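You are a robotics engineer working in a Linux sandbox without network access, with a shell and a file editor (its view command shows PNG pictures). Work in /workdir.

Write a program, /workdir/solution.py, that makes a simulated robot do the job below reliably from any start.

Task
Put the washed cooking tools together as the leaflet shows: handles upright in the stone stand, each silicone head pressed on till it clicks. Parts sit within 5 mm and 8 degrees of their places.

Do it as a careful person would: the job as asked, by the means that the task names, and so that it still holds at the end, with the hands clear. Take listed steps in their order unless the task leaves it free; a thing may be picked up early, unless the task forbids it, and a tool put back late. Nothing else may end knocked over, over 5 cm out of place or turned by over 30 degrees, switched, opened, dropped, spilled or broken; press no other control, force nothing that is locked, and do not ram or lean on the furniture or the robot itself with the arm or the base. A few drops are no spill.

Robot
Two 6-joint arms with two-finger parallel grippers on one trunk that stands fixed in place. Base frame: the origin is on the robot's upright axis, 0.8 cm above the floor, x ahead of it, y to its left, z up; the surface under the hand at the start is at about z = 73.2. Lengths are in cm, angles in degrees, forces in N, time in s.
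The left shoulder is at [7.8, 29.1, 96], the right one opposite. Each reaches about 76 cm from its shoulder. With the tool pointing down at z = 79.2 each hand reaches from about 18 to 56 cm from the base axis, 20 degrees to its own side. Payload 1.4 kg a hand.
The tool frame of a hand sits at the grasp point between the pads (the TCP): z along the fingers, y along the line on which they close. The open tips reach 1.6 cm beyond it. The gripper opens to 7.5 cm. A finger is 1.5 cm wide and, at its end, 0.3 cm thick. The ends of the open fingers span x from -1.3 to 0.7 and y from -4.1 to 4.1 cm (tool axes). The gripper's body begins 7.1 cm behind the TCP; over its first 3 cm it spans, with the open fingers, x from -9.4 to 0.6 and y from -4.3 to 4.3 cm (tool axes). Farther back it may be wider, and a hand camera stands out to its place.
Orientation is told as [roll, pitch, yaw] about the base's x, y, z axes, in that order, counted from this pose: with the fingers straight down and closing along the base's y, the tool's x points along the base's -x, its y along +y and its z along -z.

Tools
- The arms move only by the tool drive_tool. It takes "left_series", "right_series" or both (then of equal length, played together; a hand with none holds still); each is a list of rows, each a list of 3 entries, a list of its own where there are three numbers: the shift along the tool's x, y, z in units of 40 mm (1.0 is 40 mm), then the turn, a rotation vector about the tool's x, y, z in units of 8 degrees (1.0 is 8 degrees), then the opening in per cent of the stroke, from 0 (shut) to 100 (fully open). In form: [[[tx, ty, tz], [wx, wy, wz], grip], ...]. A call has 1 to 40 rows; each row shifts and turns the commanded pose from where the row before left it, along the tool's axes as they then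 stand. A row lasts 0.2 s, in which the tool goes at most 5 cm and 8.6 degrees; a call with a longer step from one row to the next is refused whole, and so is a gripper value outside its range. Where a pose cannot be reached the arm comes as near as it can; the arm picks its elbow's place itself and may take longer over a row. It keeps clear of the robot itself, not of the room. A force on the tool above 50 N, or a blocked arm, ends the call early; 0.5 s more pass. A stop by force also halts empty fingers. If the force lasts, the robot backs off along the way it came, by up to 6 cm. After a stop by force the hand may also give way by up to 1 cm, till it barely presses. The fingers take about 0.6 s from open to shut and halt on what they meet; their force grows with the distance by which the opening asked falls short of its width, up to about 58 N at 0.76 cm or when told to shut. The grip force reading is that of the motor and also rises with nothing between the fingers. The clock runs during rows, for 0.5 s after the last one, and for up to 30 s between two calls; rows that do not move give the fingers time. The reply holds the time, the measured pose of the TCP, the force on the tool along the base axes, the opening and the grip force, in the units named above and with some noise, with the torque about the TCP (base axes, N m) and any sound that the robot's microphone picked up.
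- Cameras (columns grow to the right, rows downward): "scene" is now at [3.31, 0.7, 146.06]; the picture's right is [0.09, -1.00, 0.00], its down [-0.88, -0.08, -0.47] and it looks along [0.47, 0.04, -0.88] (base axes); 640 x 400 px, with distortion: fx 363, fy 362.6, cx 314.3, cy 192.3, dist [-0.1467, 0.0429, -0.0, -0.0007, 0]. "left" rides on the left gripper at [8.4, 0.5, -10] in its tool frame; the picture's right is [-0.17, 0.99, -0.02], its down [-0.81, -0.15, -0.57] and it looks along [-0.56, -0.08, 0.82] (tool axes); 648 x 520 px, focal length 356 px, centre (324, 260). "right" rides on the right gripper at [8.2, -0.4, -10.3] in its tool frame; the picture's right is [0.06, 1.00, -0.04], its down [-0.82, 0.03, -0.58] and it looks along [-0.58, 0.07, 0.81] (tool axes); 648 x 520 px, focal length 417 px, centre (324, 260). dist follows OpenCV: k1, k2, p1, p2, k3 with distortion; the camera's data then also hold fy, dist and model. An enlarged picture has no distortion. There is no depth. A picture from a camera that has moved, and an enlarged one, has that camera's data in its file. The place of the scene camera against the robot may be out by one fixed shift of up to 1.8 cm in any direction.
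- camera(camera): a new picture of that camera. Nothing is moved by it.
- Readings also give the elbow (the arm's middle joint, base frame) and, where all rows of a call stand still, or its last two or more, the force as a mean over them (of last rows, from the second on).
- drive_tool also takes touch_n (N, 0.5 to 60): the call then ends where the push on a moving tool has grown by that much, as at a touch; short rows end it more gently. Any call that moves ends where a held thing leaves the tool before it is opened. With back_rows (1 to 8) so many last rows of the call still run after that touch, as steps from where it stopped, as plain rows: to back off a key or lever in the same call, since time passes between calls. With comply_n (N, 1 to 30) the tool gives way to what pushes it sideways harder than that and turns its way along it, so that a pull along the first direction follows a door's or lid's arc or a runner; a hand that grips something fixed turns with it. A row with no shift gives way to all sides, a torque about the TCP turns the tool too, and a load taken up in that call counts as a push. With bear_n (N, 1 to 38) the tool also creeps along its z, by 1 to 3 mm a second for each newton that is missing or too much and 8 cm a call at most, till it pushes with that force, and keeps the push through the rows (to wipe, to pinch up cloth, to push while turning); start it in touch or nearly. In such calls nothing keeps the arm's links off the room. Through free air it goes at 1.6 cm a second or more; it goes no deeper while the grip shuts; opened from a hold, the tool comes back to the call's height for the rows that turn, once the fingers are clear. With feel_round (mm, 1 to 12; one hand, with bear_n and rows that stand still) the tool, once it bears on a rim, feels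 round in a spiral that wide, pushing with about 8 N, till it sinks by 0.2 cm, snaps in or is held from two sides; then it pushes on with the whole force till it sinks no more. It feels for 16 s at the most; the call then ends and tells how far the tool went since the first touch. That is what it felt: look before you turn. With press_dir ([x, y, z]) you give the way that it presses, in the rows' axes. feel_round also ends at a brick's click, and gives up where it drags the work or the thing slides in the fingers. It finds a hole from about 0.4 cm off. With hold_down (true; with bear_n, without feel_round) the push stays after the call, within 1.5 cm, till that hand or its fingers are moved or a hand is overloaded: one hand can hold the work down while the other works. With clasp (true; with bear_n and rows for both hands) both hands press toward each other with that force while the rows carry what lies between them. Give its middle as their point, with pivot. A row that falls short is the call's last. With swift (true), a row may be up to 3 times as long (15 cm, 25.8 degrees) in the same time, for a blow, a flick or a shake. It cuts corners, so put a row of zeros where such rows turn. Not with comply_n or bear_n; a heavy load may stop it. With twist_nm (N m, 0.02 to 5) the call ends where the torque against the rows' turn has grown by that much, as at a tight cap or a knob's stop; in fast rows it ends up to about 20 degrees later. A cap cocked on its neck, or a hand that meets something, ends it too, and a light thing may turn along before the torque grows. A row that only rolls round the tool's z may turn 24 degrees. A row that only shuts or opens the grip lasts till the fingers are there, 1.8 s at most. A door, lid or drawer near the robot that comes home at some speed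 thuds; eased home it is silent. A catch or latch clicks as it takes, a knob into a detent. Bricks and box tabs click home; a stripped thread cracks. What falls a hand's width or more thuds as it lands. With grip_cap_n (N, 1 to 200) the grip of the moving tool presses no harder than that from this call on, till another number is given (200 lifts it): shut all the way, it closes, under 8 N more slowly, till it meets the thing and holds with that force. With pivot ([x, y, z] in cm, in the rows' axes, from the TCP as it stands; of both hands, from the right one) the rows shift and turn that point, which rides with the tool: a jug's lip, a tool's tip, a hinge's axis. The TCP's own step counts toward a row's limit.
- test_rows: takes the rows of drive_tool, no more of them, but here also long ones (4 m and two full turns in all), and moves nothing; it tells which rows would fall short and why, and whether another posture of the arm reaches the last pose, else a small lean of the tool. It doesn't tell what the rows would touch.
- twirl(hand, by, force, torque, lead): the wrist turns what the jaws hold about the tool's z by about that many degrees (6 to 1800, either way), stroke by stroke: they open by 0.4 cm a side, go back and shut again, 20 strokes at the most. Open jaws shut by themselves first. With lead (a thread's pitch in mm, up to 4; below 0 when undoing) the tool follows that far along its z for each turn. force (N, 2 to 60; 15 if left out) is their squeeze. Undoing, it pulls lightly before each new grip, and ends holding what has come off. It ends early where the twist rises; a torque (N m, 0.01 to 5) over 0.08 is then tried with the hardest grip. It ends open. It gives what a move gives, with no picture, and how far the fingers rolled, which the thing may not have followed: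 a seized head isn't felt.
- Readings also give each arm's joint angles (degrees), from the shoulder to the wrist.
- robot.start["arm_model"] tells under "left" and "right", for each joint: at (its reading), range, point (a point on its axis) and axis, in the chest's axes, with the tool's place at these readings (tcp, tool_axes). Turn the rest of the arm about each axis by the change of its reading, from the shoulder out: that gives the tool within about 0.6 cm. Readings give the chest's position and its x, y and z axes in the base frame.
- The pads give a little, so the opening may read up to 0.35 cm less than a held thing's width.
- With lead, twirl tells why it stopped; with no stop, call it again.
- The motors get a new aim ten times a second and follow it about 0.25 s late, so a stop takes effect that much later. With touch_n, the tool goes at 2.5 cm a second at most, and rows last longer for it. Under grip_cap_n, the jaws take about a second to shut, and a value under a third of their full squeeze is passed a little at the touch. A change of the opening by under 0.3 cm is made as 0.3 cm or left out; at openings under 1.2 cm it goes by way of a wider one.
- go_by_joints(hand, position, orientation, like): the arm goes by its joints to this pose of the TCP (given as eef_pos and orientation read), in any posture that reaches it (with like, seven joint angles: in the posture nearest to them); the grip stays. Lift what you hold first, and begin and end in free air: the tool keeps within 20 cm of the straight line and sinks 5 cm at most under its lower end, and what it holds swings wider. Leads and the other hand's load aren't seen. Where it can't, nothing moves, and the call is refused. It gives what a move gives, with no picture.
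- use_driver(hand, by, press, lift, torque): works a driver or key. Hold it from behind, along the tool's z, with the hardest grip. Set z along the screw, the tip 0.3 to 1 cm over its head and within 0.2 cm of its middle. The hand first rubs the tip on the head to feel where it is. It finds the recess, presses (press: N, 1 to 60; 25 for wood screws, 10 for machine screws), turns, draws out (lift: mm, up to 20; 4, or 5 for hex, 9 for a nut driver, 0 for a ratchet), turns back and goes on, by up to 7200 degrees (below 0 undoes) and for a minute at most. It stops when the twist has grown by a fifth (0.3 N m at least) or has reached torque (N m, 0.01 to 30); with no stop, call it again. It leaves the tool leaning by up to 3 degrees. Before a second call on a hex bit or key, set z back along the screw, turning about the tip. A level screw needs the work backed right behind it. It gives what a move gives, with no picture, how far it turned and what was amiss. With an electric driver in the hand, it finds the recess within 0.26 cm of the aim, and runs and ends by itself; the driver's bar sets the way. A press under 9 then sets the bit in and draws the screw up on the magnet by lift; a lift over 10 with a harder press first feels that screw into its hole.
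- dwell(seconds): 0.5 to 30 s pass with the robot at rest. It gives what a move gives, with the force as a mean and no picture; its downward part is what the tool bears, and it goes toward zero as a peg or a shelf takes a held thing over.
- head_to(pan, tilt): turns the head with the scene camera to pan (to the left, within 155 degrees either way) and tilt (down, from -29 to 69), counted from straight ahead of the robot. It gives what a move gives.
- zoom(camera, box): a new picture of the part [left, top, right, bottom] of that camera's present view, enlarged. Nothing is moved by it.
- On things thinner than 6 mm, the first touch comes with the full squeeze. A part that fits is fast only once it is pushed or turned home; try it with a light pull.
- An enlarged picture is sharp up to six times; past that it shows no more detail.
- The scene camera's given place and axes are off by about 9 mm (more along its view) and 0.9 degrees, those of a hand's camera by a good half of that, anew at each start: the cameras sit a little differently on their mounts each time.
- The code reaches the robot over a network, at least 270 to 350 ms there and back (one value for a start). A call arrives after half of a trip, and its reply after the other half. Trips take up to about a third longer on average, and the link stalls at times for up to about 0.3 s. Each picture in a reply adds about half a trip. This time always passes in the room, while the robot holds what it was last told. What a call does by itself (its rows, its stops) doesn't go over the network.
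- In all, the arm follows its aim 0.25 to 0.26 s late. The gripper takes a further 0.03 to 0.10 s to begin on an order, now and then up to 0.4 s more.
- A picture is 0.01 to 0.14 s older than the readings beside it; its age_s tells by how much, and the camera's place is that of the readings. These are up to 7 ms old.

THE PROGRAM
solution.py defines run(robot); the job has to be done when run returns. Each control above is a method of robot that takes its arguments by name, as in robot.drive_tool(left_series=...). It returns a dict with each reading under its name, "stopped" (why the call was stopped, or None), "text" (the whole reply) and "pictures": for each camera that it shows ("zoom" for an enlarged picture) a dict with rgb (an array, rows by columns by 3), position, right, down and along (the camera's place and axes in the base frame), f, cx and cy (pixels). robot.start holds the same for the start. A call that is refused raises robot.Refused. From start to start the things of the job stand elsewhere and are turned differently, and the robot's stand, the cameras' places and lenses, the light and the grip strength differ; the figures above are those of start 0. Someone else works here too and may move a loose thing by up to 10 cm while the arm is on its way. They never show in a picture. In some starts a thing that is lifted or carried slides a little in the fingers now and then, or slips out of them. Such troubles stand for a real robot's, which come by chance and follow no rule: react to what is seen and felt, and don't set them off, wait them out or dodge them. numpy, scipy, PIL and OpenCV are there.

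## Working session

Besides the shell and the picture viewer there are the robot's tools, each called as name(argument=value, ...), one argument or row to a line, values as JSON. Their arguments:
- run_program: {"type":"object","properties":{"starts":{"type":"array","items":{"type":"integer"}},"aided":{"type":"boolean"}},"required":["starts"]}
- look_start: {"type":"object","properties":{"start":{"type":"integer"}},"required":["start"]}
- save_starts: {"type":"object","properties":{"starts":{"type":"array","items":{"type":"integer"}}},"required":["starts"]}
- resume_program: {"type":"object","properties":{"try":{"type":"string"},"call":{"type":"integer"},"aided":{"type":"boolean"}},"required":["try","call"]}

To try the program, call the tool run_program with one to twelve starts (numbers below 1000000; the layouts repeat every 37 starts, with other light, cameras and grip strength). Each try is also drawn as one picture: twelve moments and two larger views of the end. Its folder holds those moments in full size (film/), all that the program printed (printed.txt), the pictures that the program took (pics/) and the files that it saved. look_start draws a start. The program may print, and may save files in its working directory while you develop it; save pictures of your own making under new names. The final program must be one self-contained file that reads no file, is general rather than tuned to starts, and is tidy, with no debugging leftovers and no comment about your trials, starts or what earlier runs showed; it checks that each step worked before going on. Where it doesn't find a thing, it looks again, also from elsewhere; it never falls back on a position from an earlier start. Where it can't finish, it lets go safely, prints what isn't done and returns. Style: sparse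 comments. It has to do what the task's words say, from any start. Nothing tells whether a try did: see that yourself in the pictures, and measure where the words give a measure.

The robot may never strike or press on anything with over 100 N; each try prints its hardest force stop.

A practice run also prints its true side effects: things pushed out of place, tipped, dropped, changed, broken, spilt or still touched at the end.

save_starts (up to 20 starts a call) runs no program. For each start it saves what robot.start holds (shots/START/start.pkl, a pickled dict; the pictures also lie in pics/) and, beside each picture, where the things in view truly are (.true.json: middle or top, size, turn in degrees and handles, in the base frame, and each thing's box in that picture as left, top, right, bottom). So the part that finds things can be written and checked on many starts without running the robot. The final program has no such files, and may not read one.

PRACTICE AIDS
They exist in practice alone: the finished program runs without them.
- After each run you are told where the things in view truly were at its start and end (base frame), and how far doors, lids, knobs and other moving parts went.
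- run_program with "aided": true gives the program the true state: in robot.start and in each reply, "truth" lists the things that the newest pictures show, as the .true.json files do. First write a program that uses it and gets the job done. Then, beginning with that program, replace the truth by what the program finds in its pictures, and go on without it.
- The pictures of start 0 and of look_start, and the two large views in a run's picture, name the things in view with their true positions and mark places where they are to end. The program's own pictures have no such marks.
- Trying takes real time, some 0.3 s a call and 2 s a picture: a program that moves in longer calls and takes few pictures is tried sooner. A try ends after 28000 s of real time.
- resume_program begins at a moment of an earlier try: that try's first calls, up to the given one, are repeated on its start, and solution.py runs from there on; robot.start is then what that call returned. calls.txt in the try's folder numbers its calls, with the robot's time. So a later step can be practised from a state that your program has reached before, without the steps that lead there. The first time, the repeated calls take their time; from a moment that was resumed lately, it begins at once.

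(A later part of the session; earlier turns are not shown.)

```bash
cd /workdir && cat src/world.py
```

```text
from view import *

# ---- What is known: one Kalman filter over the robot's errors and the things' poses ----

SLACK = np.diag([0.1, 0.1, 0.1, 0.25, 0.25, 0.25]) ** 2
LINK_SHARES = np.vstack([np.linspace(np.eye(7)[a], np.eye(7)[b], n) for a, b, n in ((1, 2, 5), (3, 4, 7), (5, 6, 3))])
LINK_RADII = np.array([5, 4.5, 4.5, 4.5, 5.5, 5, 4.2, 3.8, 3.8, 3.8, 3.8, 4.4, 3.6, 3.6, 3.6])[:, None]


class World:
    def __init__(self, start):
        self.value, self.index, self.P = {}, {}, np.zeros((0, 0))
        self.holder, self.joints, self.opening, self.gripped = {}, {}, {}, {}
        self.cast = {camera: np.zeros(2) for camera in ("scene", *SIDE)}
        self.assume("scale", np.ones(1), np.diag([0.05]) ** 2)
        self.assume("scene", np.eye(4), spread([1.2, 1.2, 1.8], 0.8))
        for hand in SIDE:
            mount = inv(read_pose(start, hand)) @ camera_pose(start["pictures"][hand])
            self.assume((hand, "eye"), mount, spread(0.4, 0.35))
            self.assume((hand, "offset"), np.zeros(6), np.diag([0.7, 0.7, 0.7, 2.3, 2.3, 2.8]) ** 2)
            self.assume((hand, "base"), np.zeros(3), np.eye(3))
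            self.assume((hand, "sag"), np.array([0.035, 0.08]), np.diag([0.04, 0.25]) ** 2)
            self.assume((hand, "slack"), np.zeros(6), SLACK)
            self.joints[hand], self.opening[hand] = ik(hand, read_pose(start, hand)), start[hand + "_gripper_width"]

    def assume(self, key, value, covariance):
        if key not in self.index:
            self.index[key] = slice(len(self.P), len(self.P) + len(covariance))
            self.P = block_diag(self.P, covariance)
        at = self.index[key]
        self.value[key], self.P[at], self.P[:, at] = value, 0.0, 0.0
        self.P[at, at] = covariance

    def put(self, name, T, cm, degrees, holder=None, pivot=np.eye(4)):
        """Takes a thing to be at a pose on its holder, give or take so much along and about the pivot's axes."""
        self.holder[name] = holder
        self.assume(name, T, spread(cm, degrees, pivot))

    def blur(self, key, covariance):
        self.P[self.index[key], self.index[key]] += covariance

    def read(self, reply):
        for hand in SIDE:
            q, at = ik(hand, read_pose(reply, hand)), self.index[hand, "slack"]
            kept = np.exp(-norm(q - self.joints[hand]) / 60)
            self.value[hand, "slack"] = self.value[hand, "slack"] * kept
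            self.P[at] *= kept
            self.P[:, at] *= kept
            self.blur((hand, "slack"), SLACK * (1 - kept ** 2))
            self.joints[hand], self.opening[hand] = q, reply[hand + "_gripper_width"]

    @property
    def scale(self):
        return self.value["scale"][0]

    @property
    def table(self):
        return self.value["stand"][2, 3] - STAND_HEIGHT * self.scale

    def size(self, shape):
        return self.scale if shape.scaled else 1.0

    def shape(self, name, view):
        """What a hand or thing looks like in a view: all heads but the brush are flattened by the grip."""
        if name in SIDE:
            return Fingers(view.opening[name])
        shape, hand = copy.copy(SHAPES[name]), self.holder[name]
        if name in HEADS and name != "blue" and hand in SIDE:
            squash = np.clip(1 - (view.opening[hand] + 0.13) / (0.97 * self.gripped[hand]), 0, 1 / 3)
            shape.vertices = shape.vertices * (1 - squash * self.value[name][1, :3] ** 2)
        return shape

    def joint_error(self, hand, q, fresh=True):
        """True less read joint angles, and how they depend on the state."""
        terms = {"offset": np.eye(6), "slack": np.eye(6) * fresh,
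                 "sag": weight_torques(hand, q)[:, None] * np.repeat(np.eye(2), 3, 0)}
        J = np.zeros((6, len(self.P)))
        for key, term in terms.items():
            J[:, self.index[hand, key]] = term
        return sum(term @ self.value[hand, key] for key, term in terms.items()), J

    def frame(self, name, view=None):
        """Pose of a hand or thing, and how it depends on the state."""
        if name in SIDE:
            q = (view or self).joints[name]
            error, J = self.joint_error(name, q, norm(q - self.joints[name]) < 2)
            J = jacobian(name, q + error, -self.value[name, "base"]) @ J
            J[:3, self.index[name, "base"]] = np.eye(3)
            return shift(self.value[name, "base"]) @ fk(name, q + error), J
        if name is None:
            return np.eye(4), np.zeros((6, len(self.P)))
        return self.mounted(name, *self.frame(self.holder[name], view))

    def mounted(self, key, T, J):
        J[:, self.index[key]] = adjoint(T @ self.value[key])
        return T @ self.value[key], J

    def eye(self, view):
        if view.camera in SIDE:
            return self.mounted((view.camera, "eye"), *self.frame(view.camera, view))
        return self.mounted("scene", view.nominal, np.zeros((6, len(self.P))))

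    def place(self, name):
        return self.frame(name)[0]

    def ground(self, name, T):
        """How high above the table a part's lowest point is at this pose."""
        return apply(T, SHAPES[name].vertices * self.scale)[:, 2].min() - self.table

    def doubt(self, name, other, point):
        """The level direction in which a point is least sure between two things, as long as the deviation."""
        J = (adjoint(shift(-point)) @ (self.frame(name)[1] - self.frame(other)[1]))[:2]
        variances, directions = np.linalg.eigh(J @ self.P @ J.T)
        return np.append(directions[:, 1], 0) * np.sqrt(variances[1])

    def hand_to(self, name, holder):
        """From now on the thing moves with that hand or thing, or with none."""
        (T, J), (base, base_J), at = self.frame(name), self.frame(holder), self.index[name]
        F = np.eye(len(self.P))
        F[at] = adjoint(inv(T)) @ (J - base_J)
        self.value[name], self.holder[name], self.P = inv(base) @ T, holder, F @ self.P @ F.T

    def forget(self, name):
        for rider in [thing for thing, holder in self.holder.items() if holder == name]:
            self.forget(rider)
        self.holder.pop(name, None)

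    def lying(self):
        return [name for name, holder in self.holder.items() if holder not in SIDE]

    def held(self, hand):
        return next((name for name, holder in self.holder.items() if holder == hand), None)

    def correct(self, step):
        for key, at in self.index.items():
            if self.value[key].ndim == 1:
                self.value[key] = self.value[key] + step[at]
                continue
            self.value[key], A = self.value[key] @ nudge(step[at]), adjoint(inv(nudge(step[at])))
            self.P[at] = A @ self.P[at]
            self.P[:, at] = self.P[:, at] @ A.T

    def gripper(self, hand, opening=None):
        return gripper_spheres(self.opening[hand] if opening is None else opening, self.value[hand, "eye"][:3, 3])

    def reach(self, hand, T):
        """Joint readings at which the tool truly has these poses, but for sag and slack."""
        return ik(hand, shift(-self.value[hand, "base"]) @ T) - self.value[hand, "offset"]

    def spheres(self, hand, q, on_tool):
        points, _, T = links(hand, q + self.value[hand, "offset"])
        centres = LINK_SHARES @ points
        arm = np.concatenate([centres, np.broadcast_to(LINK_RADII, centres.shape[:-1] + (1,))], -1)
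        return np.concatenate([arm, carry(T, on_tool)], -2) + np.append(self.value[hand, "base"], 0)

    def boxes(self, names):
        """Poses and half sizes of these things' boxes."""
        poses, halves = [np.zeros((0, 4, 4))], [np.zeros((0, 3))]
        for name in names:
            boxes = SHAPES[name].boxes * self.size(SHAPES[name])
            poses.append(self.place(name) @ shift(boxes[:, 0]))
            halves.append(boxes[:, 1])
        return np.concatenate(poses), np.concatenate(halves)


def hidden(lens, points, spheres, boxes):
    """Which points a sphere or box hides from the lens."""
    rays, centres = points - lens, spheres[:, :3] - lens
    along, lengths = rays @ centres.T, dot(rays, rays)[:, None]
    t = np.clip(along / lengths, 0, 1)
    behind = (dot(centres, centres) - 2 * t * along + t * t * lengths < (spheres[:, 3] + 0.25) ** 2).any(1)
    back, halves = inv(boxes[0]), boxes[1][:, None] + 0.08
    origin = apply(back, lens[None])
    way = apply(back, points) - origin + 1e-9
    near, far = (-np.sign(way) * halves - origin) / way, (np.sign(way) * halves - origin) / way
    return behind | (near.max(2).clip(0) < far.min(2).clip(None, 1)).any(0)


class Sight:
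    """A thing's outline in one view, as it depends on seven corrections: shift, turn and size."""

    def __init__(self, world, view, name):
        self.view, self.shape = view, world.shape(name, view)
        (self.lens, lens_J), (T, J) = world.eye(view), world.frame(name, view)
        self.M, self.size = inv(self.lens) @ T, world.size(self.shape)
        self.B = np.vstack([adjoint(inv(T)) @ (J - lens_J), np.eye(1, len(world.P)) * self.shape.scaled])
        self.noise = block_diag(spread(0.02, 0.15), (0.01 if isinstance(self.shape, Part) else 0.003) ** 2)
        if view.camera in SIDE and norm(view.joints[view.camera] - world.joints[view.camera]) >= 2:
            A = adjoint(inv(T)) @ jacobian(view.camera, view.joints[view.camera])
            self.noise[:6, :6] += A @ SLACK @ A.T
        joints = {hand: world.reach(hand, world.frame(hand, view)[0]) for hand in SIDE}
        self.spheres = np.vstack([world.spheres(hand, joints[hand], world.gripper(hand, view.opening[hand])[
            2 * len(FINGER_SPHERES) * (hand == name):-5 if hand == view.camera else None]) for hand in SIDE])
        self.boxes = world.boxes(thing for thing in world.holder if thing not in (name, "board", "leaflet"))
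        self.trace(np.zeros(7))

    def trace(self, d):
        M, size = self.M @ nudge(d), self.size + d[6]
        points, normals = self.shape.contour(self.view, M @ np.diag([size, size, size, 1]))
        few = thin_out(normals, min(170, len(normals) // 2))
        keep = few[~hidden(self.lens[:3, 3], apply(self.lens @ M, points[few] * size), self.spheres, self.boxes)]
        self.points, self.normals, self.at, self.whole = points[keep], normals[keep], d.copy(), len(few)
        arms = self.points @ M[:3, :3].T
        seen = arms * size + M[:3, 3]
        moves = np.concatenate([np.broadcast_to(self.M[:3, :3].T, (len(keep), 3, 3)),
                                np.cross(M[:3, :3].T, arms[:, None] * size), arms[:, None]], 1)
        self.pixels, self.zoom = self.view.project(seen), self.view.f / seen[:, 2]
        self.D = (moves[..., :2] - moves[..., 2:] * (seen[:, :2] / seen[:, 2:])[:, None]) * self.zoom[:, None, None]
        self.A = dot(self.D, self.normals[:, None])

    def sweep(self, C):
        """Coarse search over the outline's shift and its likeliest change of form; gives offsets and their grain."""
        mean = self.D.mean(0)
        root = np.linalg.cholesky(C)
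        form = np.einsum("nkc,kj->ncj", self.D - mean, root).reshape(-1, 7)
        _, sizes, modes = np.linalg.svd(form / np.sqrt(len(self.D)), full_matrices=False)
        mode = root @ modes[0]
        rest = mean.T @ (C - np.outer(mode, mode)) @ mean + np.eye(2)
        reach = min(3.5 * np.sqrt(np.linalg.eigvalsh(rest)[1]), 250)
        shrink = int(np.clip(max(reach / 30, min(sizes[1], self.zoom.mean() / 4)), 2, 8))
        maps, few, best = EdgeMaps(self.view, self.shape.colour, shrink), slice(None, None, len(self.D) // 70 + 1), []
        count = int(min(3 * sizes[0] / shrink, 8))
        for amount in np.arange(-count, count + 1) * 3 / max(count, 1):
            moved = np.einsum("nkc,k->nc", self.D, mode * amount)
            scores, shifts = maps.slide((self.pixels + moved)[few], self.normals[few], reach)
            scores = scores - 0.006 * (amount ** 2 + dot(shifts @ inv(rest), shifts))
            best.append((scores.max(), dot(moved + shifts[scores.argmax()], self.normals)))
        return max(best, key=lambda found: found[0])[1], shrink


class Fit:
    """The pose of one thing that best suits its outlines in some views."""

    def __init__(self, world, views, name, rounds=5):
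        self.world, self.quality, self.qualities, self.surprise = world, 0.0, [], 0.0
        sights = [Sight(world, view, name) for view in views]
        self.sights = [s for s in sights if len(s.points) >= 20]
        self.count = sum(len(s.points) for s in self.sights)
        self.share = self.count / (1 + sum(s.whole for s in sights))
        if not self.sights:
            return
        self.B = np.vstack([s.B for s in self.sights])
        self.S = self.B @ world.P @ self.B.T + block_diag(*[s.noise for s in self.sights])
        self.slots = [slice(7 * i, 7 * i + 7) for i in range(len(self.sights))]
        self.d, self.C = np.zeros(len(self.S)), self.S
        grains = [self.locate(s, at) for s, at in zip(self.sights, self.slots)]
        for n in range(rounds):
            self.refine([3 * grain * 0.6 ** n for grain in grains])
        self.surprise, self.gain = self.d @ inv(self.S) @ self.d, world.P @ self.B.T @ inv(self.S)
        self.quality = np.average(self.qualities, weights=[len(s.points) + 1 for s in self.sights])
        self.pose = None if name in SIDE else world.value[name] @ nudge(self.gain[world.index[name]] @ self.d)
        if name in PARTS and not world.holder[name]:
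            self.quality *= ramp(world.ground(name, self.pose), -1.5, -0.7)

    def locate(self, s, at):
        if self.d[at].any():
            s.trace(self.d[at])
        if len(s.points) < 10 or dot(s.A @ self.C[at, at], s.A).max() < 6:
            return 2
        offsets, grain = s.sweep(self.C[at, at])
        H, g, weight = np.zeros_like(self.S), np.zeros(len(self.S)), 10 / len(offsets) / grain ** 2
        H[at, at], g[at] = weight * s.A.T @ s.A, weight * s.A.T @ offsets
        self.C = inv(inv(self.C) + H)
        self.d = self.d + self.C @ g
        return grain

    def refine(self, reaches):
        found, self.qualities = [], [0.0] * len(self.sights)
        for n, (s, at, reach) in enumerate(zip(self.sights, self.slots, reaches)):
            s.trace(self.d[at])
            if len(s.points) >= 10:
                sigma = np.hypot(0.5, 0.025 * s.zoom)
                offsets, clear = s.view.edges(s.shape.colour, s.pixels, s.normals, max(reach, 3.5 * sigma.mean(), 3))
                found.append((n, s, at, offsets + s.A @ s.at, clear, sigma, np.maximum(sigma, reach / 5)))
        for _ in range(3):
            H, g = inv(self.S), np.zeros(len(self.S))
            for n, s, at, target, clear, sigma, width in found:
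                miss = target - s.A @ self.d[at]
                weights = clear / (1 + (miss / width / 3) ** 2) ** 2 / width ** 2 * min(1, 40 / len(miss))
                H[at, at] += s.A.T @ (s.A * weights[:, None])
                g[at] += s.A.T @ (weights * target)
                s.agreement = ramp(clear, 0.1, 0.5) * ramp(abs(miss) / sigma, 3.5, 2)
                self.qualities[n] = s.agreement.mean()
            self.C = inv(H)
            self.d = self.C @ g

    def score(self):
        return self.quality * ramp(self.count, -100, 60) - 0.002 * self.surprise

    def accept(self):
        P = self.world.P - self.gain @ (self.S - self.C) @ self.gain.T
        self.world.P = (P + P.T) / 2
        self.world.correct(self.gain @ self.d)
```

```bash
cd /workdir && cat src/route.py src/rig.py
```

```text
from find import *

# ---- Choosing grasps and hand-overs ----

BACK_OFF = 6.5
SWAP_COST = 2.0
MOST_STRAIN = 19.5
PAD = (-0.15, 0, 0.55)
# Where a part may be held: closing axis, distance from its axis, height from its lower end, cost.
HEAD_HOLDS = [(AHEAD, 0, 0.85, 0.0), (LEFT, 0, 1.2, 0.1), (LEFT, 0, 5.7, 0.5), (LEFT, 0, 6.7, 0.5), (LEFT, 0, 7.7, 0.8)]
BLADE_HOLDS = HEAD_HOLDS + [(LEFT, aside, height, 2.2) for aside in (-1.6, 1.6) for height in (5.7, 8.1)]
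HOLDS = {"handle": [(axis, 0, height, 0.0) for axis in (AHEAD, LEFT) for height in (3, 6, 9, 12, 14.6)],
         "pink": BLADE_HOLDS + [(AHEAD, 0, 6.0, 1.6)],
         "green": BLADE_HOLDS,
         "yellow": HEAD_HOLDS + [(AHEAD, 0, 4.7, 0.3), (AHEAD, 0, 6.0, 0.5), (AHEAD, 0, 7.3, 1.1)],
         "blue": HEAD_HOLDS + [(AHEAD, 0, 3.9, 0.2), (AHEAD, 0, 6.4, 0.6), (AHEAD, 0, 7.4, 0.8)]}
# Degrees by which the hand may come askew to a lying part, about its length and about the vertical.
SKEWS = sorted(itertools.product((0, 8, -8, 17, -17, 28, -28), (0, 15, -15, 28, -28, 40, -40)), key=norm)


def padded(spheres):
    """The gripper with room to spare, more of it away from the fingertips."""
    return spheres + np.outer(np.clip(0.17 - 0.08 * spheres[:, 2], 0, 1), [0, 0, 0, 1])


class Grasp:
    """A tool pose in a part's frame, with the width that it grips and the opening that it needs on entry."""

    def __init__(self, world, name, T, cost=0.0, entry=None):
        self.pose, self.cost, self.entry = T, cost, T if entry is None else entry
        skin = apply(inv([self.pose, self.entry]), SHAPES[name].skin * world.scale)
        x, y, z = np.moveaxis(skin, -1, 0)
        back, spare = np.interp(-z, -FINGER[:, 0], FINGER[:, 2], right=-9.4), np.array([[0], [0.6]])
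        inside = (z < 1.3 + spare) & (x < 0.7 + spare) & (x > back - spare)
        self.width, passing = 2 * (abs(y) * inside).max(1)
        at_pads = 2 * (abs(y) * (np.hypot(x, z - 0.6) < 1.1))[0].max()
        caught = (np.outer([2, -2], y[1]) * inside[1] * (z[1] < 1.25)).max(1).min()
        self.opening, self.back_off = min(STROKE, passing + 1.5), min(BACK_OFF, 3.4 - (z * inside).min())
        self.sound = (self.width < min(at_pads + 0.15, caught / 0.7) and passing < STROKE - 0.8
                      and not ((z < -5.5) & (x < 2)).any() and norm(skin - world.value["left", "eye"][:3, 3]).min() > 3)
        self.open, self.shut = world.gripper("left", self.opening), world.gripper("left", self.width)
        self.swept = carry(T @ shift(np.outer([0, 2.5, 5], -UP)), self.open).reshape(-1, 4)

    def suits(self, other, gap):
        return all(sphere_gap(a.swept[:n], carry(b.pose, b.shut)) > gap
                   for n in (len(self.open), None) for a, b in ((self, other), (other, self)))


def foot(world, name):
    return -UP * SHAPES[name].length / 2 * world.scale


def overlap(world, name):
    return (HOLE_DEPTH if name in HANDLES else TENON) * world.scale


class Router:
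    """Finds the cheapest way for a part from where it is to its seat, with up to two hand-overs."""

    def __init__(self, world, name, seat, ease=0.0, tried=()):
        self.world, self.name, self.ease, self.tried = world, name, ease, tried
        self.seats = seat @ pose(turn(UP, [0, 180]))
        ground = max(world.ground(name, world.place(name)), -0.6)
        floor = ground if name in HANDLES and not world.holder[name] else min(ground, 0)
        self.boxes = surroundings(world, [name], floor)
        self.body = SHAPES[name].spheres * world.scale
        self.grasps = [g for g in (Grasp(world, name, T, cost) for T, _, cost in zip(*self.holds())) if g.sound]
        places = RANDOM.uniform((29, -16, world.table + 12), (50, 16, world.table + 38), (5000, 3))
        self.spots = pose(Rotation.random(len(places), RANDOM).as_matrix(), places)
        self.spot_costs = 0.025 * (places[:, 2] - world.table - 12) + 0.06 * (38 - places[:, 0]).clip(0)
        self.ending, self.room, self.onward = map(functools.cache, (self.ending, self.room, self.onward))

    def holds(self, shallow=0.0):
        """Tool poses in the part's frame, the points that they grip, and their costs, which rise with each try."""
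        choices = itertools.product(HOLDS[SHAPES[self.name].colour], range(-180, 180, 15), ([1], [-1]))
        axes, asides, heights, costs, leans, flips = map(np.array, zip(*((*hold, *rest) for hold, *rest in choices)))
        ways = turn(axes, leans) @ -UP
        spots = (np.outer(asides, AHEAD) + np.outer(heights, UP)) * self.world.scale + foot(self.world, self.name)
        R = np.stack([np.cross(flips * axes, ways), flips * axes, ways], -1)
        poses = pose(R, spots - R @ [-0.3 + 0.55 * shallow, 0, 0.3 + shallow])
        tries = sum(norm(np.column_stack(apart(poses, T)) / [1.5, 20]) < 1 for T in self.tried)
        return poses, spots, costs + 2 * tries

    def tightness(self, hand, *legs):
        """Cost of coming near the joints' limits and near things, over legs of tool poses, each with its opening."""
        joints = [self.world.reach(hand, poses) for poses, _ in legs]
        room = min(leeway(q).min() for q in joints) + 3 * self.ease

        def gap(first):
            return min(Space(self.world, hand, self.boxes, padded(self.world.gripper(hand, opening))[first:],
                             alone=True).gap(q).min() for q, (_, opening) in zip(joints, legs))

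        if room < 5 or gap(0) < -0.25 * self.ease:
            return np.inf
        return 5 / room + 1.5 / (gap(2 * len(FINGER_SPHERES)) + 0.8)

    def ending(self, hand, grasp):
        return min(self.seating(hand, grasp, seat) for seat in self.seats)

    def seating(self, hand, grasp, seat):
        """Cost of setting the part into its seat with this hand and grasp."""
        T = seat @ grasp.pose
        q = self.world.reach(hand, T)
        if leeway(q) < 0:
            return np.inf
        give = lead(hand, q, (0, 0, 0)) * (self.name in HEADS)
        buckles = self.name in HEADS and norm(apply(grasp.pose, PAD)[:2]) > 0.8 + 0.25 * self.ease
        if buckles or leeway(q + (32 - 10 * self.ease) * give) < 0:
            return np.inf
        down = shift(np.outer(np.linspace(0, overlap(self.world, self.name) + 2.5, 4), UP)) @ T
        away = T @ shift(np.outer(np.linspace(0, grasp.back_off, 4), -UP))
        lever = norm((T[:3, 2] * 20 + T[:3, 0] * 4.4)[:2])
        weakness = ramp(abs(give).max() / MOST_STRAIN, 1 / 26, 1 / 18)
        return (1.5 * grasp.cost + lever / 20 + 3 * weakness + ramp(T[2, 0], -0.2, 0.6)
                + self.tightness(hand, (down, grasp.width), (away, grasp.opening)))

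    def retaking(self, hand, grasp):
        """Cost of gripping the part as it stands on its base, to press it once more."""
        cost = self.seating(hand, grasp, self.seats[0])
        coming = self.world.place(self.name) @ grasp.pose @ shift(np.outer([0, 1, 3, BACK_OFF], -UP))
        return cost + min(self.tightness(hand, (coming, grasp.opening)), 20) if np.isfinite(cost) else cost

    def room(self, hand, grasp):
        return leeway(self.world.reach(hand, self.spots @ grasp.pose))

    def meeting(self, hand, given, taken):
        """Cost and pose of the part for passing it from this hand to the other."""
        room = np.minimum(self.room(hand, given), self.room(OTHER[hand], taken)) + 3 * self.ease
        costs = self.spot_costs + 10 / room.clip(0.1)
        order = [i for i in np.argsort(costs)[:48] if room[i] > 9]
        for batch in (order[first:first + 8] for first in range(0, len(order), 8)):
            fine, arms = box_gaps(carry(self.spots[batch], self.body), self.boxes).min(1) > 4, []
            for side, grasp in ((hand, given), (OTHER[hand], taken)):
                q = self.world.reach(side, self.spots[batch] @ grasp.pose @ shift([[[0, 0, 0]], [-UP * BACK_OFF]]))
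                arms.append(self.world.spheres(side, q, self.world.gripper(side)[2 * len(FINGER_SPHERES):]))
                fine &= (leeway(q) > 5).all(0) & (Space(self.world, side, self.boxes, self.world.gripper(side),
                                                       alone=True).gap(q) > 3 - self.ease).all(0)
            for a, b in (arms, arms[::-1]):
                fine &= (sphere_gap(a, b[0]) > 2.5).all(0)
            if fine.any():
                return costs[batch[fine.argmax()]], self.spots[batch[fine.argmax()]]
        return np.inf, None

    def onward(self, hand, grasp, swaps):
        """Cost from this grasp on, and the next hand-over (pose of the part, other grasp) if there is one."""
        best = self.ending(hand, grasp), None
        if swaps:
            hopes = [self.ending(OTHER[hand], g) if swaps == 1 else g.cost + SWAP_COST + 3 for g in self.grasps]
            for hope, taken in sorted(zip(hopes, self.grasps), key=lambda entry: entry[0]):
                if SWAP_COST + 0.8 + hope >= best[0]:
                    break
                if grasp.suits(taken, 1.3 - 0.5 * self.ease):
                    cost, spot = self.meeting(hand, grasp, taken)
                    if swaps > 1 and spot is not None:
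                        hope = taken.cost + self.onward(OTHER[hand], taken, 1)[0]
                    if SWAP_COST + cost + hope < best[0]:
                        best = SWAP_COST + cost + hope, (spot, taken)
        return best

    def picks(self, skew):
        """Ways to take the part up: cost, hand, grasp."""
        lying, found = self.world.place(self.name), {}
        askew = pose(turn(lying[2, :3], skew[1]) @ turn(UP, skew[0]))
        for shallow in (0, 0.2, 0.4, 0.55, 0.7, 0.85):
            aligned, spots, costs = self.holds(shallow)
            entries = shift(spots) @ askew @ shift(-spots) @ aligned
            poses = lying @ entries
            for hand in SIDE:
                for n in np.flatnonzero((leeway(self.world.reach(hand, poses)) > 2) & (poses[:, 2, 2] < 0)):
                    grasp = (hand, n) not in found and Grasp(self.world, self.name, aligned[n], costs[n], entries[n])
                    if grasp and grasp.sound:
                        coming = poses[n] @ shift(np.outer([0, 1, 3, BACK_OFF], -UP))
                        lifting = shift(np.outer([0, 3, 6], UP)) @ poses[n]
                        cost = self.tightness(hand, (coming, grasp.opening), (lifting, grasp.width))
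                        if np.isfinite(cost):
                            found[hand, n] = cost + 0.8 * grasp.cost + 2.5 * shallow ** 3, hand, grasp
        return sorted(found.values(), key=lambda pick: pick[0])

    def resting(self, hand, grasp, shun):
        """A tool pose at which the part is as low and flat as can be over a free piece of the table."""
        spots = pose(self.spots[:, :3, :3], self.spots[:, :3, 3] * [1, 3, 0] + [3, 0, self.world.table + 0.4])
        spots[:, 2, 3] -= (spots[:, 2, :3] @ SHAPES[self.name].vertices.T).min(1) * self.world.scale
        spots = spots[leeway(self.world.reach(hand, spots @ grasp.pose)) > 10]
        things = joined(self.world.boxes(self.world.lying()), shun)
        for spot in spots[np.argsort(spots[:, 2, 3] - 3 * abs(spots[:, 2, 1]) + 0.05 * abs(spots[:, 0, 3] - 40))]:
            T = spot @ grasp.pose
            way = np.array([T, shift(UP * 6) @ T, T @ shift(-UP * BACK_OFF)])
            if box_gaps(carry(spot, self.body), things).min() > 5 and self.tightness(hand, (way, grasp.opening)) < 9:
                return T
        raise Trouble(f"no room to lay {self.name} down")

    def raking(self):
        """Hand, tool pose on the part and stroke that swing one of its ends toward free room."""
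        world, shape, options = self.world, SHAPES[self.name], []
        lying, things = world.place(self.name), world.boxes(name for name in world.lying() if name != self.name)
        for z, side in itertools.product(np.array([-1, 1]) * (shape.length / 2 - 1), (-1, 1)):
            way, end = side * unit(np.cross(UP, lying[:3, 2])), apply(lying, UP * z * world.scale)
            tip = end + way * ((ring(z, *shape.section(z)) @ lying[:3, :3].T @ way).min() * world.scale - 0.2)
            stop = end + 5 * way
            worth = min(box_gaps(np.append(stop, 0)[None], things)[0], 6) - 0.2 * abs(stop[0] - 42)
            upright = np.column_stack([np.cross(UP, way), way, -UP])
            for hand, lean, tilt, flip in itertools.product(SIDE, (10, 22, 34), range(-45, 46, 15), (0, 180)):
                T = pose(upright @ turn(AHEAD, lean) @ turn(LEFT, tilt) @ turn(UP, flip), tip) @ shift(-UP * 1.2)
                path = np.array([T @ shift(-UP * BACK_OFF), T, shift(5 * way) @ T])
                if leeway(world.reach(hand, path)).min() > 3:
                    options.append((self.tightness(hand, (path, 0)) + lean / 30 - worth, hand, inv(lying) @ T, 5 * way))
        cost, *best = min(options, key=lambda option: option[0], default=[np.inf])
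        if lying[2, 2] > 0.7 or not np.isfinite(cost):
            raise Trouble(f"{self.name} is out of reach")
        return best

    def first_grasp(self):
        """Cost, hand and grasp with which the cheapest route begins."""
        for skew in SKEWS if self.world.place(self.name)[2, 2] < 0.7 else SKEWS[:1]:
            picks = self.picks(skew)
            for swaps in (1, 2):
                routes = []
                for cost, hand, grasp in picks:
                    rest = self.onward(hand, grasp, swaps if len(routes) < 12 // swaps ** 2 else 0)[0]
                    routes += [(cost + rest + norm(skew) / 20, hand, grasp)] * bool(np.isfinite(rest))
                if routes:
                    return min(routes, key=lambda route: route[0])
        return None
from space import *

# ---- Moving the arms and taking pictures ----

PARKED = {hand: ik(hand, pose(turn(UP, 20 * side) @ turn(LEFT, -20) @ DOWN, (31, 42 * side, 100)))
          for hand, side in SIDE.items()}
FLEX = np.array([0, 0, 0, 0.1, 0.1, 0.1])
TOUCHING = 2.0


class Rig:
    def __init__(self, robot, world):
        self.robot, self.world, self.reply = robot, world, robot.start
        self.aim, self.grip, self.snaps = dict(world.joints), dict(world.opening), 0
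        self.plain = {camera: View(picture, camera, world) for camera, picture in robot.start["pictures"].items()}

    def call(self, control, **arguments):
        try:
            return getattr(self.robot, control)(**arguments)
        except self.robot.Refused as refusal:
            raise Trouble(f"{control} was refused: {refusal}") from refusal

    def drive(self, hand, joints, retreat=True):
        """Plays one row for each set of joint angles; an arm that comes to lean on something goes back a little."""
        for first in range(0, len(joints), 40):
            chunk = np.array([self.aim[hand], *joints[first:first + 40]])
            poses = fk(hand, chunk)
            rows = [[(step[:3, 3] / 4).tolist(), (np.degrees(rotvec(step)) / 8).tolist(),
                     float(np.clip(self.grip[hand] / STROKE * 100, 0, 100))] for step in inv(poses[:-1]) @ poses[1:]]
            self.reply = self.call("drive_tool", **{hand + "_series": rows})
            self.world.read(self.reply)
            self.snaps += any(sound in str(self.reply.get("heard")) for sound in ("snap", "click"))
            halt = self.reply["stopped"] or "out of reach" in self.reply["text"] and f"the {hand} arm falls short"
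            self.aim[hand] = self.world.joints[hand] if halt else chunk[-1]
            if retreat and re.search(hand + r" [\w ]+ leant on", self.reply["text"]):
                self.drive(hand, chunk[norm(chunk - self.world.joints[hand]).argmin()::-1][:6], retreat=False)
                halt = f"the {hand} arm has touched something"
            if halt:
                self.restate(hand)
                raise Trouble(halt.split(";")[0])

    def restate(self, hand):
        """Gives the robot the aim outright, since rows only ever add to it."""
        T = fk(hand, self.aim[hand])
        angles = Rotation.from_matrix(T[:3, :3] @ DOWN).as_euler("xyz", degrees=True)
        with contextlib.suppress(Trouble):
            self.reply = self.call("go_by_joints", hand=hand, position=T[:3, 3].tolist(), orientation=angles.tolist(),
                                   like=self.reply[hand + "_joint angles"])
            self.world.read(self.reply)

    def follow(self, hand, joints, pace=1.0):
        """Goes along a chain of joint angles, easing in and out."""
        fine = np.vstack([np.linspace(a, b, 12) for a, b in zip([self.aim[hand], *joints], joints)])
        poses = fk(hand, fine)
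        cm, degrees = apart(poses[:-1], poses[1:])
        run = np.r_[0, np.cumsum(np.max([cm / 3.6, degrees / 7.6, abs(np.diff(fine, axis=0)).max(1) / 9], 0) / pace)]
        for count in itertools.count(1):
            steps = np.minimum(np.arange(count) + 1, count - np.arange(count)).clip(0, 3) / 3
            if steps.sum() >= run[-1]:
                break
        at = np.cumsum(steps) / steps.sum() * run[-1]
        self.drive(hand, np.column_stack([np.interp(at, run, column) for column in fine.T]))

    def travel(self, hand, goal, floor=5.0):
        if leeway(goal) < 0:
            raise Trouble(f"the {hand} arm does not reach")
        if abs(goal - self.world.joints[hand]).max() > 2:
            self.follow(hand, Space(self.world, hand, surroundings(self.world, floor=floor)).path(goal)[1:])
            cm, degrees = apart(fk(hand, goal), fk(hand, self.world.joints[hand]))
            if cm > 0.45 or degrees > 1.2:
                self.restate(hand)

    def park(self, *hands, floor=7.0):
        for hand in hands or sorted(SIDE, key=lambda hand: bool(self.world.held(hand))):
            self.travel(hand, PARKED[hand], floor)
            if not self.world.held(hand):
                self.grip[hand] = STROKE

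    def readings(self, hand, poses):
        """Joint readings for true poses near the present one."""
        world = self.world
        return world.reach(hand, poses) + world.joints[hand] - world.reach(hand, world.place(hand))

    def glide(self, hand, goal, pace=0.35):
        """Goes in a straight line to a true pose."""
        here = self.world.place(hand)
        cm, degrees = apart(here, goal)
        joints = self.readings(hand, between(here, goal, np.linspace(0, 1, int(2 * cm + degrees / 2) + 2)))
        if leeway(joints).min() < min(leeway(joints[0]), 0) - 0.5:
            raise Trouble(f"the {hand} arm does not reach")
        self.follow(hand, joints[1:], pace)

    def unbent(self, hand):
        """The joint angles, less what the wrist yields beyond its motors' readings."""
        return self.world.joints[hand] - FLEX * (self.aim[hand] - self.world.joints[hand])

    def astray(self, hand, wanted, point):
        """Shift of a point of the tool, and turn, from the present joints to the wanted ones."""
        here, goal = fk(hand, self.unbent(hand)), fk(hand, wanted)
        return apply(goal, point) - apply(here, point), rotvec(goal @ inv(here))

    def steer(self, hand, wanted, point, down=None, newtons=0.0):
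        """One small step toward the wanted joints; or only toward their plumb line, going down or pushing harder."""
        now, (offset, twist) = self.world.joints[hand], self.astray(hand, wanted, point)
        step = 0.75 * np.r_[offset, unit(twist) * max(norm(twist) - np.radians(0.4), 0)]
        if down is not None:
            step[2] = -down
        J = jacobian(hand, now, apply(fk(hand, now), point))
        change = np.linalg.solve(J, step).clip(-4, 4) + lead(hand, now, point) * newtons
        self.follow(hand, [self.aim[hand] + change], 0.5)

    def strain(self, hand):
        """Degrees by which the soft wrist is held back from its aim, or the like for a push straight along it."""
        return max(*abs(self.aim[hand] - self.world.joints[hand])[3:], self.reply[hand + "_contact_force"][2] / 5)

    def relax(self, hand):
        """Takes the aim back to where the arm stands, so that it pushes no more."""
        before = np.inf
        while 0.8 < self.strain(hand) < 0.7 * before:
            before = self.strain(hand)
            self.follow(hand, [self.unbent(hand)], 0.3)

    def settle(self, hand, goal, point=(0, 0, 0), within=0.12, stages=1):
        """Goes to a true pose and corrects what is left, or eases off if the hand meets something on the way."""
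        for stage in between(self.world.place(hand), goal, np.arange(1, stages + 1) / stages):
            self.glide(hand, stage, 0.3)
            if self.strain(hand) >= TOUCHING:
                break
        wanted = self.readings(hand, goal)
        for _ in range(5):
            if self.strain(hand) < TOUCHING and norm(self.astray(hand, wanted, point)[0]) > within:
                self.steer(hand, wanted, point)
        if self.strain(hand) >= TOUCHING:
            self.relax(hand)

    def fingers(self, hand, opening):
        self.grip[hand] = opening
        self.drive(hand, [self.aim[hand]] * 2)

    def turn_head(self, pan, tilt):
        self.world.read(self.call("head_to", pan=pan, tilt=tilt))
        self.look("scene")

    def look(self, camera, point=None, radius=None):
        """A new picture: the whole view, or enlarged to that radius about a point."""
        if point is None:
            self.plain[camera] = View(self.call("camera", camera=camera)["pictures"][camera], camera, self.world)
            return self.plain[camera]
        plain = self.plain[camera]
        seen = apply(inv(self.lens(camera)), point)
        middle = plain.project(seen)
        if seen[2] < 3 or not plain.shows(middle):
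            return None
        half = plain.size * np.clip(radius * plain.f / seen[2] / plain.size[1], 1 / 12, 0.499)
        middle = np.clip(middle, half, plain.size - half)
        reply = self.call("zoom", camera=camera, box=np.round([*(middle - half), *(middle + half)]).tolist())
        return View(reply["pictures"]["zoom"], camera, self.world)

    def looks(self, cameras, point, radius):
        return [view for view in (self.look(camera, point, radius) for camera in cameras) if view]

    def lens(self, camera):
        if camera in SIDE:
            return self.world.place(camera) @ self.world.value[camera, "eye"]
        return self.world.eye(self.plain[camera])[0]
```

```bash
cd /workdir && cat src/shapes.py; ls runs | tail -15; cat dev/tr.sh
```

```text
from kin import *

# ---- Shapes of the things and of the gripper, at nominal size ----

# Cross-sections: height, width, thickness, squareness.
NECK = [[0, 2.61, 1.61, 2.8], [1.93, 2.69, 1.6, 2.9]]
PROFILES = {
    "handle": [[0, 1.35, .79, 4], [.25, 1.9, 1.19, 4], [16, 1.92, 1.21, 4], [16.01, 1.39, .53, 8],
               [18.52, 1.38, .52, 8], [18.78, 1, .23, 8]],
    "pink": NECK + [[2.55, 3, 1.54, 3.1], [3.4, 4.29, 1.36, 2.85], [4.37, 5.41, 1.03, 2.75], [5.62, 5.76, .78, 2.8],
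                    [7, 5.82, .58, 2.8], [8.39, 5.44, .44, 2.6], [9.11, 4.7, .37, 2.4], [9.57, 3.35, .25, 2.2],
                    [9.74, 2.02, .18, 2.4]],
    "green": NECK + [[2.61, 2.89, 1.59, 2.9], [3.42, 3.89, 1.39, 2.6], [4.23, 4.95, .86, 2.8], [5.01, 5.28, .69, 2.9],
                     [7.01, 5.62, .42, 4.5], [9.59, 5.82, .32, 3.2], [9.75, 5.3, .12, 4.8]],
    "yellow": NECK + [[2.79, 2.92, 1.5, 3.1], [3.93, 3.26, 1.17, 3], [5.96, 3.34, .77, 2.9], [8.58, 3.32, .49, 2.9],
                      [9.29, 2.84, .31, 3], [9.69, 1.49, .14, 2.9]],
    "blue": NECK + [[2.32, 2.8, 1.55, 3], [3.08, 3.98, 1.49, 2.8], [3.71, 4.16, 1.45, 2.8], [4.44, 4.18, 1.35, 3],
                    [4.59, 3.85, 1.16, 6.6], [8.42, 3.78, 1.08, 6.8], [8.62, 3.72, .89, 6.4]]}
HEADS = ("pink", "green", "yellow", "blue")
HANDLES = tuple(f"handle {n}" for n in range(1, 5))
PARTS = HANDLES + HEADS
TENON, HOLE_DEPTH, PITCH, STAND_HEIGHT, BOARD_HEIGHT = 2.78, 3.4, 7.2, 4.2, 1.2
SQUARE = np.array([[-1, -1, 0], [1, -1, 0], [1, 1, 0], [-1, 1, 0]], float)
CUBE = np.array(list(itertools.product((-1.0, 1.0), repeat=3)))
# A finger's sections: z, front x, back x, inner y, outer y at the front and at the back.
FINGER = np.array([[1.33, .59, -.28, 0, .16, .16], [1.24, .69, -.47, -.03, .21, .2], [0, .78, -1.65, 0, .38, .43],
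                   [-1.5, .76, -2.72, .01, .66, .69], [-3, .78, -3.86, .06, 1.27, 1.29],
                   [-4.5, .78, -5.41, .19, 1.91, 1.49]])


def beads(first, last, radius, count):
    return np.column_stack([np.linspace(first, last, count), np.full(count, radius)])


def carry(T, spheres):
    centres = apply(T, spheres[:, :3])
    return np.concatenate([centres, np.broadcast_to(spheres[:, 3:], centres.shape[:-1] + (1,))], -1)


FINGER_SPHERES = np.vstack([beads((back, r, z), (0.78 - r, r, z), r, count) for z, r, back, count in [
    (1.36, .2, -.2, 3), (1, .2, -.4, 3), (.55, .24, -.9, 4), (-.2, .28, -1.5, 4), (-1, .35, -2, 4), (-2, .5, -2.6, 4),
    (-3.1, .7, -3.3, 4), (-4.5, .95, -4.7, 4), (-6.2, 1.3, -8.1, 5)]])
BODY_SPHERES = np.vstack([beads((x, -3, -8.7), (x, 3, -8.7), 1.9, 4) for x in (-0.9, -4.4, -7.9)]
                         + [beads((-4.4, 0, -11.5), (-4.4, 0, -17), 3.3, 3)])


def gripper_spheres(opening, lens):
    """Fingers, body, and last the five of the camera on its stalk."""
    finger = FINGER_SPHERES + [0, opening / 2, 0, 0]
    stalk = beads((1.5, 0, -12), lens + [-1, 0, -2], 1.1, 4)
    return np.vstack([finger, finger * [1, -1, 1, 1], BODY_SPHERES, stalk, np.r_[lens + [0.6, 0, -0.9], 1.9]])


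class Shape:
    """Convex pieces for the silhouette, and boxes (middle, half size) for keeping clear."""

    def __init__(self, colour, vertices, pieces=None, boxes=(), scaled=True):
        self.colour, self.vertices, self.scaled = colour, np.array(vertices, float), scaled
        self.pieces = pieces or [np.arange(len(vertices))]
        self.boxes = np.array(boxes, float).reshape(-1, 2, 3)
        self.grain = max(0.22, norm(self.vertices).max() / 50)

    def contour(self, view, T):
        """Points of the shape that lie on its outline in a view, and the outline's normals there."""
        seen = apply(T, self.vertices)
        pixels = view.project(seen)
        mask = np.zeros(view.size[::-1], np.uint8)
        hulls = [piece[cv2.convexHull(np.float32(pixels[piece]), returnPoints=False).ravel()]
                 for piece in self.pieces if seen[piece, 2].min() > 2.0]
        if not hulls:
            return np.zeros((0, 3)), np.zeros((0, 2))
        for hull in hulls:
            cv2.fillConvexPoly(mask, np.int32(np.clip(pixels[hull], -2e4, 2e4) * 16), 1, shift=4)
        a, b = np.concatenate(hulls), np.concatenate([np.append(hull[1:], hull[0]) for hull in hulls])
        length = norm(pixels[b] - pixels[a]) + 1e-9
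        run = np.cumsum(length)
        at = np.arange(0.0, run[-1], max(1.5, run[-1] / 2500))
        e = np.searchsorted(run, at)
        a, b, w = a[e], b[e], ((run[e] - at) / length[e])[:, None]
        normals = (pixels[b] - pixels[a])[:, ::-1] * [1, -1] / length[e, None]
        points = self.vertices[a] * w + self.vertices[b] * (1 - w)
        probe = view.project(apply(T, points)) + 1.8 * normals
        keep = np.flatnonzero(view.shows(probe))
        keep = keep[mask[tuple(np.round(probe[keep]).astype(int).T[::-1])] == 0]
        return points[keep], normals[keep]


def ring(z, width, thickness, squareness):
    circle = np.round([np.cos(np.arange(24) * np.pi / 12), np.sin(np.arange(24) * np.pi / 12)], 9).T
    return np.insert(np.sign(circle) * abs(circle) ** (2 / squareness) * [width / 2, thickness / 2], 2, z, axis=1)


class Part(Shape):
    """A handle or head: z runs from the butt or socket to the tip, x across the width, from its middle."""

    def __init__(self, colour):
        self.profile = np.array(PROFILES[colour], float)
        self.length = self.profile[-1, 0]
        self.profile[:, 0] -= self.length / 2
        rings = [ring(*section) for section in self.profile]
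        heights = np.arange(-self.length / 2, self.length / 2, 0.3)
        self.skin = np.vstack([ring(z, *section) for z, section in zip(heights, self.section(heights).T)])
        cuts = np.array([0, 16.02, self.length] if colour == "handle" else [0, 2.4, 3.4, 5, self.length])
        boxes = []
        for low, high in zip(cuts - self.length / 2, cuts[1:] - self.length / 2):
            width, thickness = self.section(np.linspace(low, high, 12)).max(1)[:2]
            boxes.append([[0, 0, (low + high) / 2], [width / 2, thickness / 2, (high - low) / 2]])
        pieces = [np.arange(24 * i, 24 * i + 48) for i in range(len(rings) - 1)]
        super().__init__(colour, np.vstack(rings), pieces, boxes)
        heights = np.linspace(0.7 - self.length / 2, self.length / 2 - 0.4, int(self.length / 1.25))
        self.spheres = np.vstack([beads((t / 2 - w / 2, 0, z), (w / 2 - t / 2, 0, z), max(t / 2, 0.35), 2 + int(w / 3))
                                  for z, (w, t, _) in zip(heights, self.section(heights).T)])

    def section(self, z):
        return np.array([np.interp(z, self.profile[:, 0], column) for column in self.profile.T[1:]])


class Stand(Shape):
    """The stone stand, from the middle of its top; the dark of its holes counts as outline."""

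    def __init__(self):
        half = np.array([15, 4, STAND_HEIGHT / 2])
        rounding = 0.3 * unit((CUBE[1:] + 1) / 2)
        corners = [corner * (half - 0.3 + rounding) - half * UP for corner in CUBE]
        super().__init__("grey", np.vstack(corners), boxes=[[-half * UP, half]])
        self.holes = np.outer(np.arange(4) - 1.5, AHEAD) * PITCH

    def contour(self, view, T):
        found = [[rows[::len(rows) // 200 + 1] for rows in super().contour(view, T)]]
        for hole in self.holes:
            rims = [hole + SQUARE * [1.157, 0.806, 0], hole + SQUARE * [0.977, 0.626, 0] - 0.29 * UP]
            drawn = [np.float32(view.project(apply(T, rim))) for rim in rims]
            for rim, own, other in zip(rims, drawn, drawn[::-1]):
                points = np.vstack([rim * w + np.roll(rim, 1, 0) * (1 - w) for w in np.linspace(0.25, 0.75, 9)])
                normals = unit((own - np.roll(own, 1, 0))[:, ::-1] * [1, -1])
                normals = np.tile(normals * np.sign(dot(normals, own.mean(0) - own))[:, None], (9, 1))
                pixels = view.project(apply(T, points))
                keep = view.shows(pixels) & [cv2.pointPolygonTest(other, tuple(p), False) >= 0 for p in pixels]
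                found.append((points[keep], normals[keep]))
        return tuple(np.vstack(column) for column in zip(*found))


class Fingers(Shape):
    def __init__(self, opening):
        rings = [[(front, side * (opening / 2 + inner), z), (back, side * (opening / 2 + inner), z),
                  (back, side * (opening / 2 + rear), z), (front, side * (opening / 2 + fore), z)]
                 for side in (-1, 1) for z, front, back, inner, fore, rear in FINGER]
        pieces = [np.arange(4 * i, 4 * i + 8) for i in range(len(rings) - 1) if i != len(FINGER) - 1]
        super().__init__(None, np.vstack(rings), pieces, scaled=False)

    def contour(self, view, T):
        points, normals = super().contour(view, T)
        return points[points[:, 2] > -4.3], normals[points[:, 2] > -4.3]


SHEET = np.array([[-21, 6.8, 13.2], [21, 6.8, 13.2], [21, -6.8, -13.2], [-21, -6.8, -13.2]])
SHAPES = {name: Part(name.split()[0]) for name in HEADS + HANDLES}
SHAPES["stand"] = Stand()
SHAPES["leaflet"] = Shape("grey", SHEET, scaled=False, boxes=[
    [[0, 2.9 + 1.36 * n, 5.3 * (n - 2)], [21.3, 9.7 - 1.36 * n, 2.65]] for n in range(5)])
SHAPES["board"] = Shape(None, (CUBE - UP) * [9, 9, BOARD_HEIGHT / 2], boxes=[
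    [-UP * BOARD_HEIGHT / 2, [9, 9, BOARD_HEIGHT / 2]]] + [[4.5 * at + 0.8 * UP, [0.6, 0.6, 0.8]] for at in SQUARE])
031_start150
031_start151
031_start152
032_start154
032_start157
032_start158
032_start160
032_start163
032_start169
032_start170
032_start173
032_start174
032_start185
032_start186
032_start210
#!/bin/bash
# tr.sh run from to [grep -v pattern]
awk -v a=$2 -v b=$3 '($1>=a && $1<=b)' /workdir/runs/$1/trace.txt | grep -v "${4:-zzzz}" | sed "s/{'stops so far[^}]*}//; s/  */ /g" | cut -c1-${W:-130}
```

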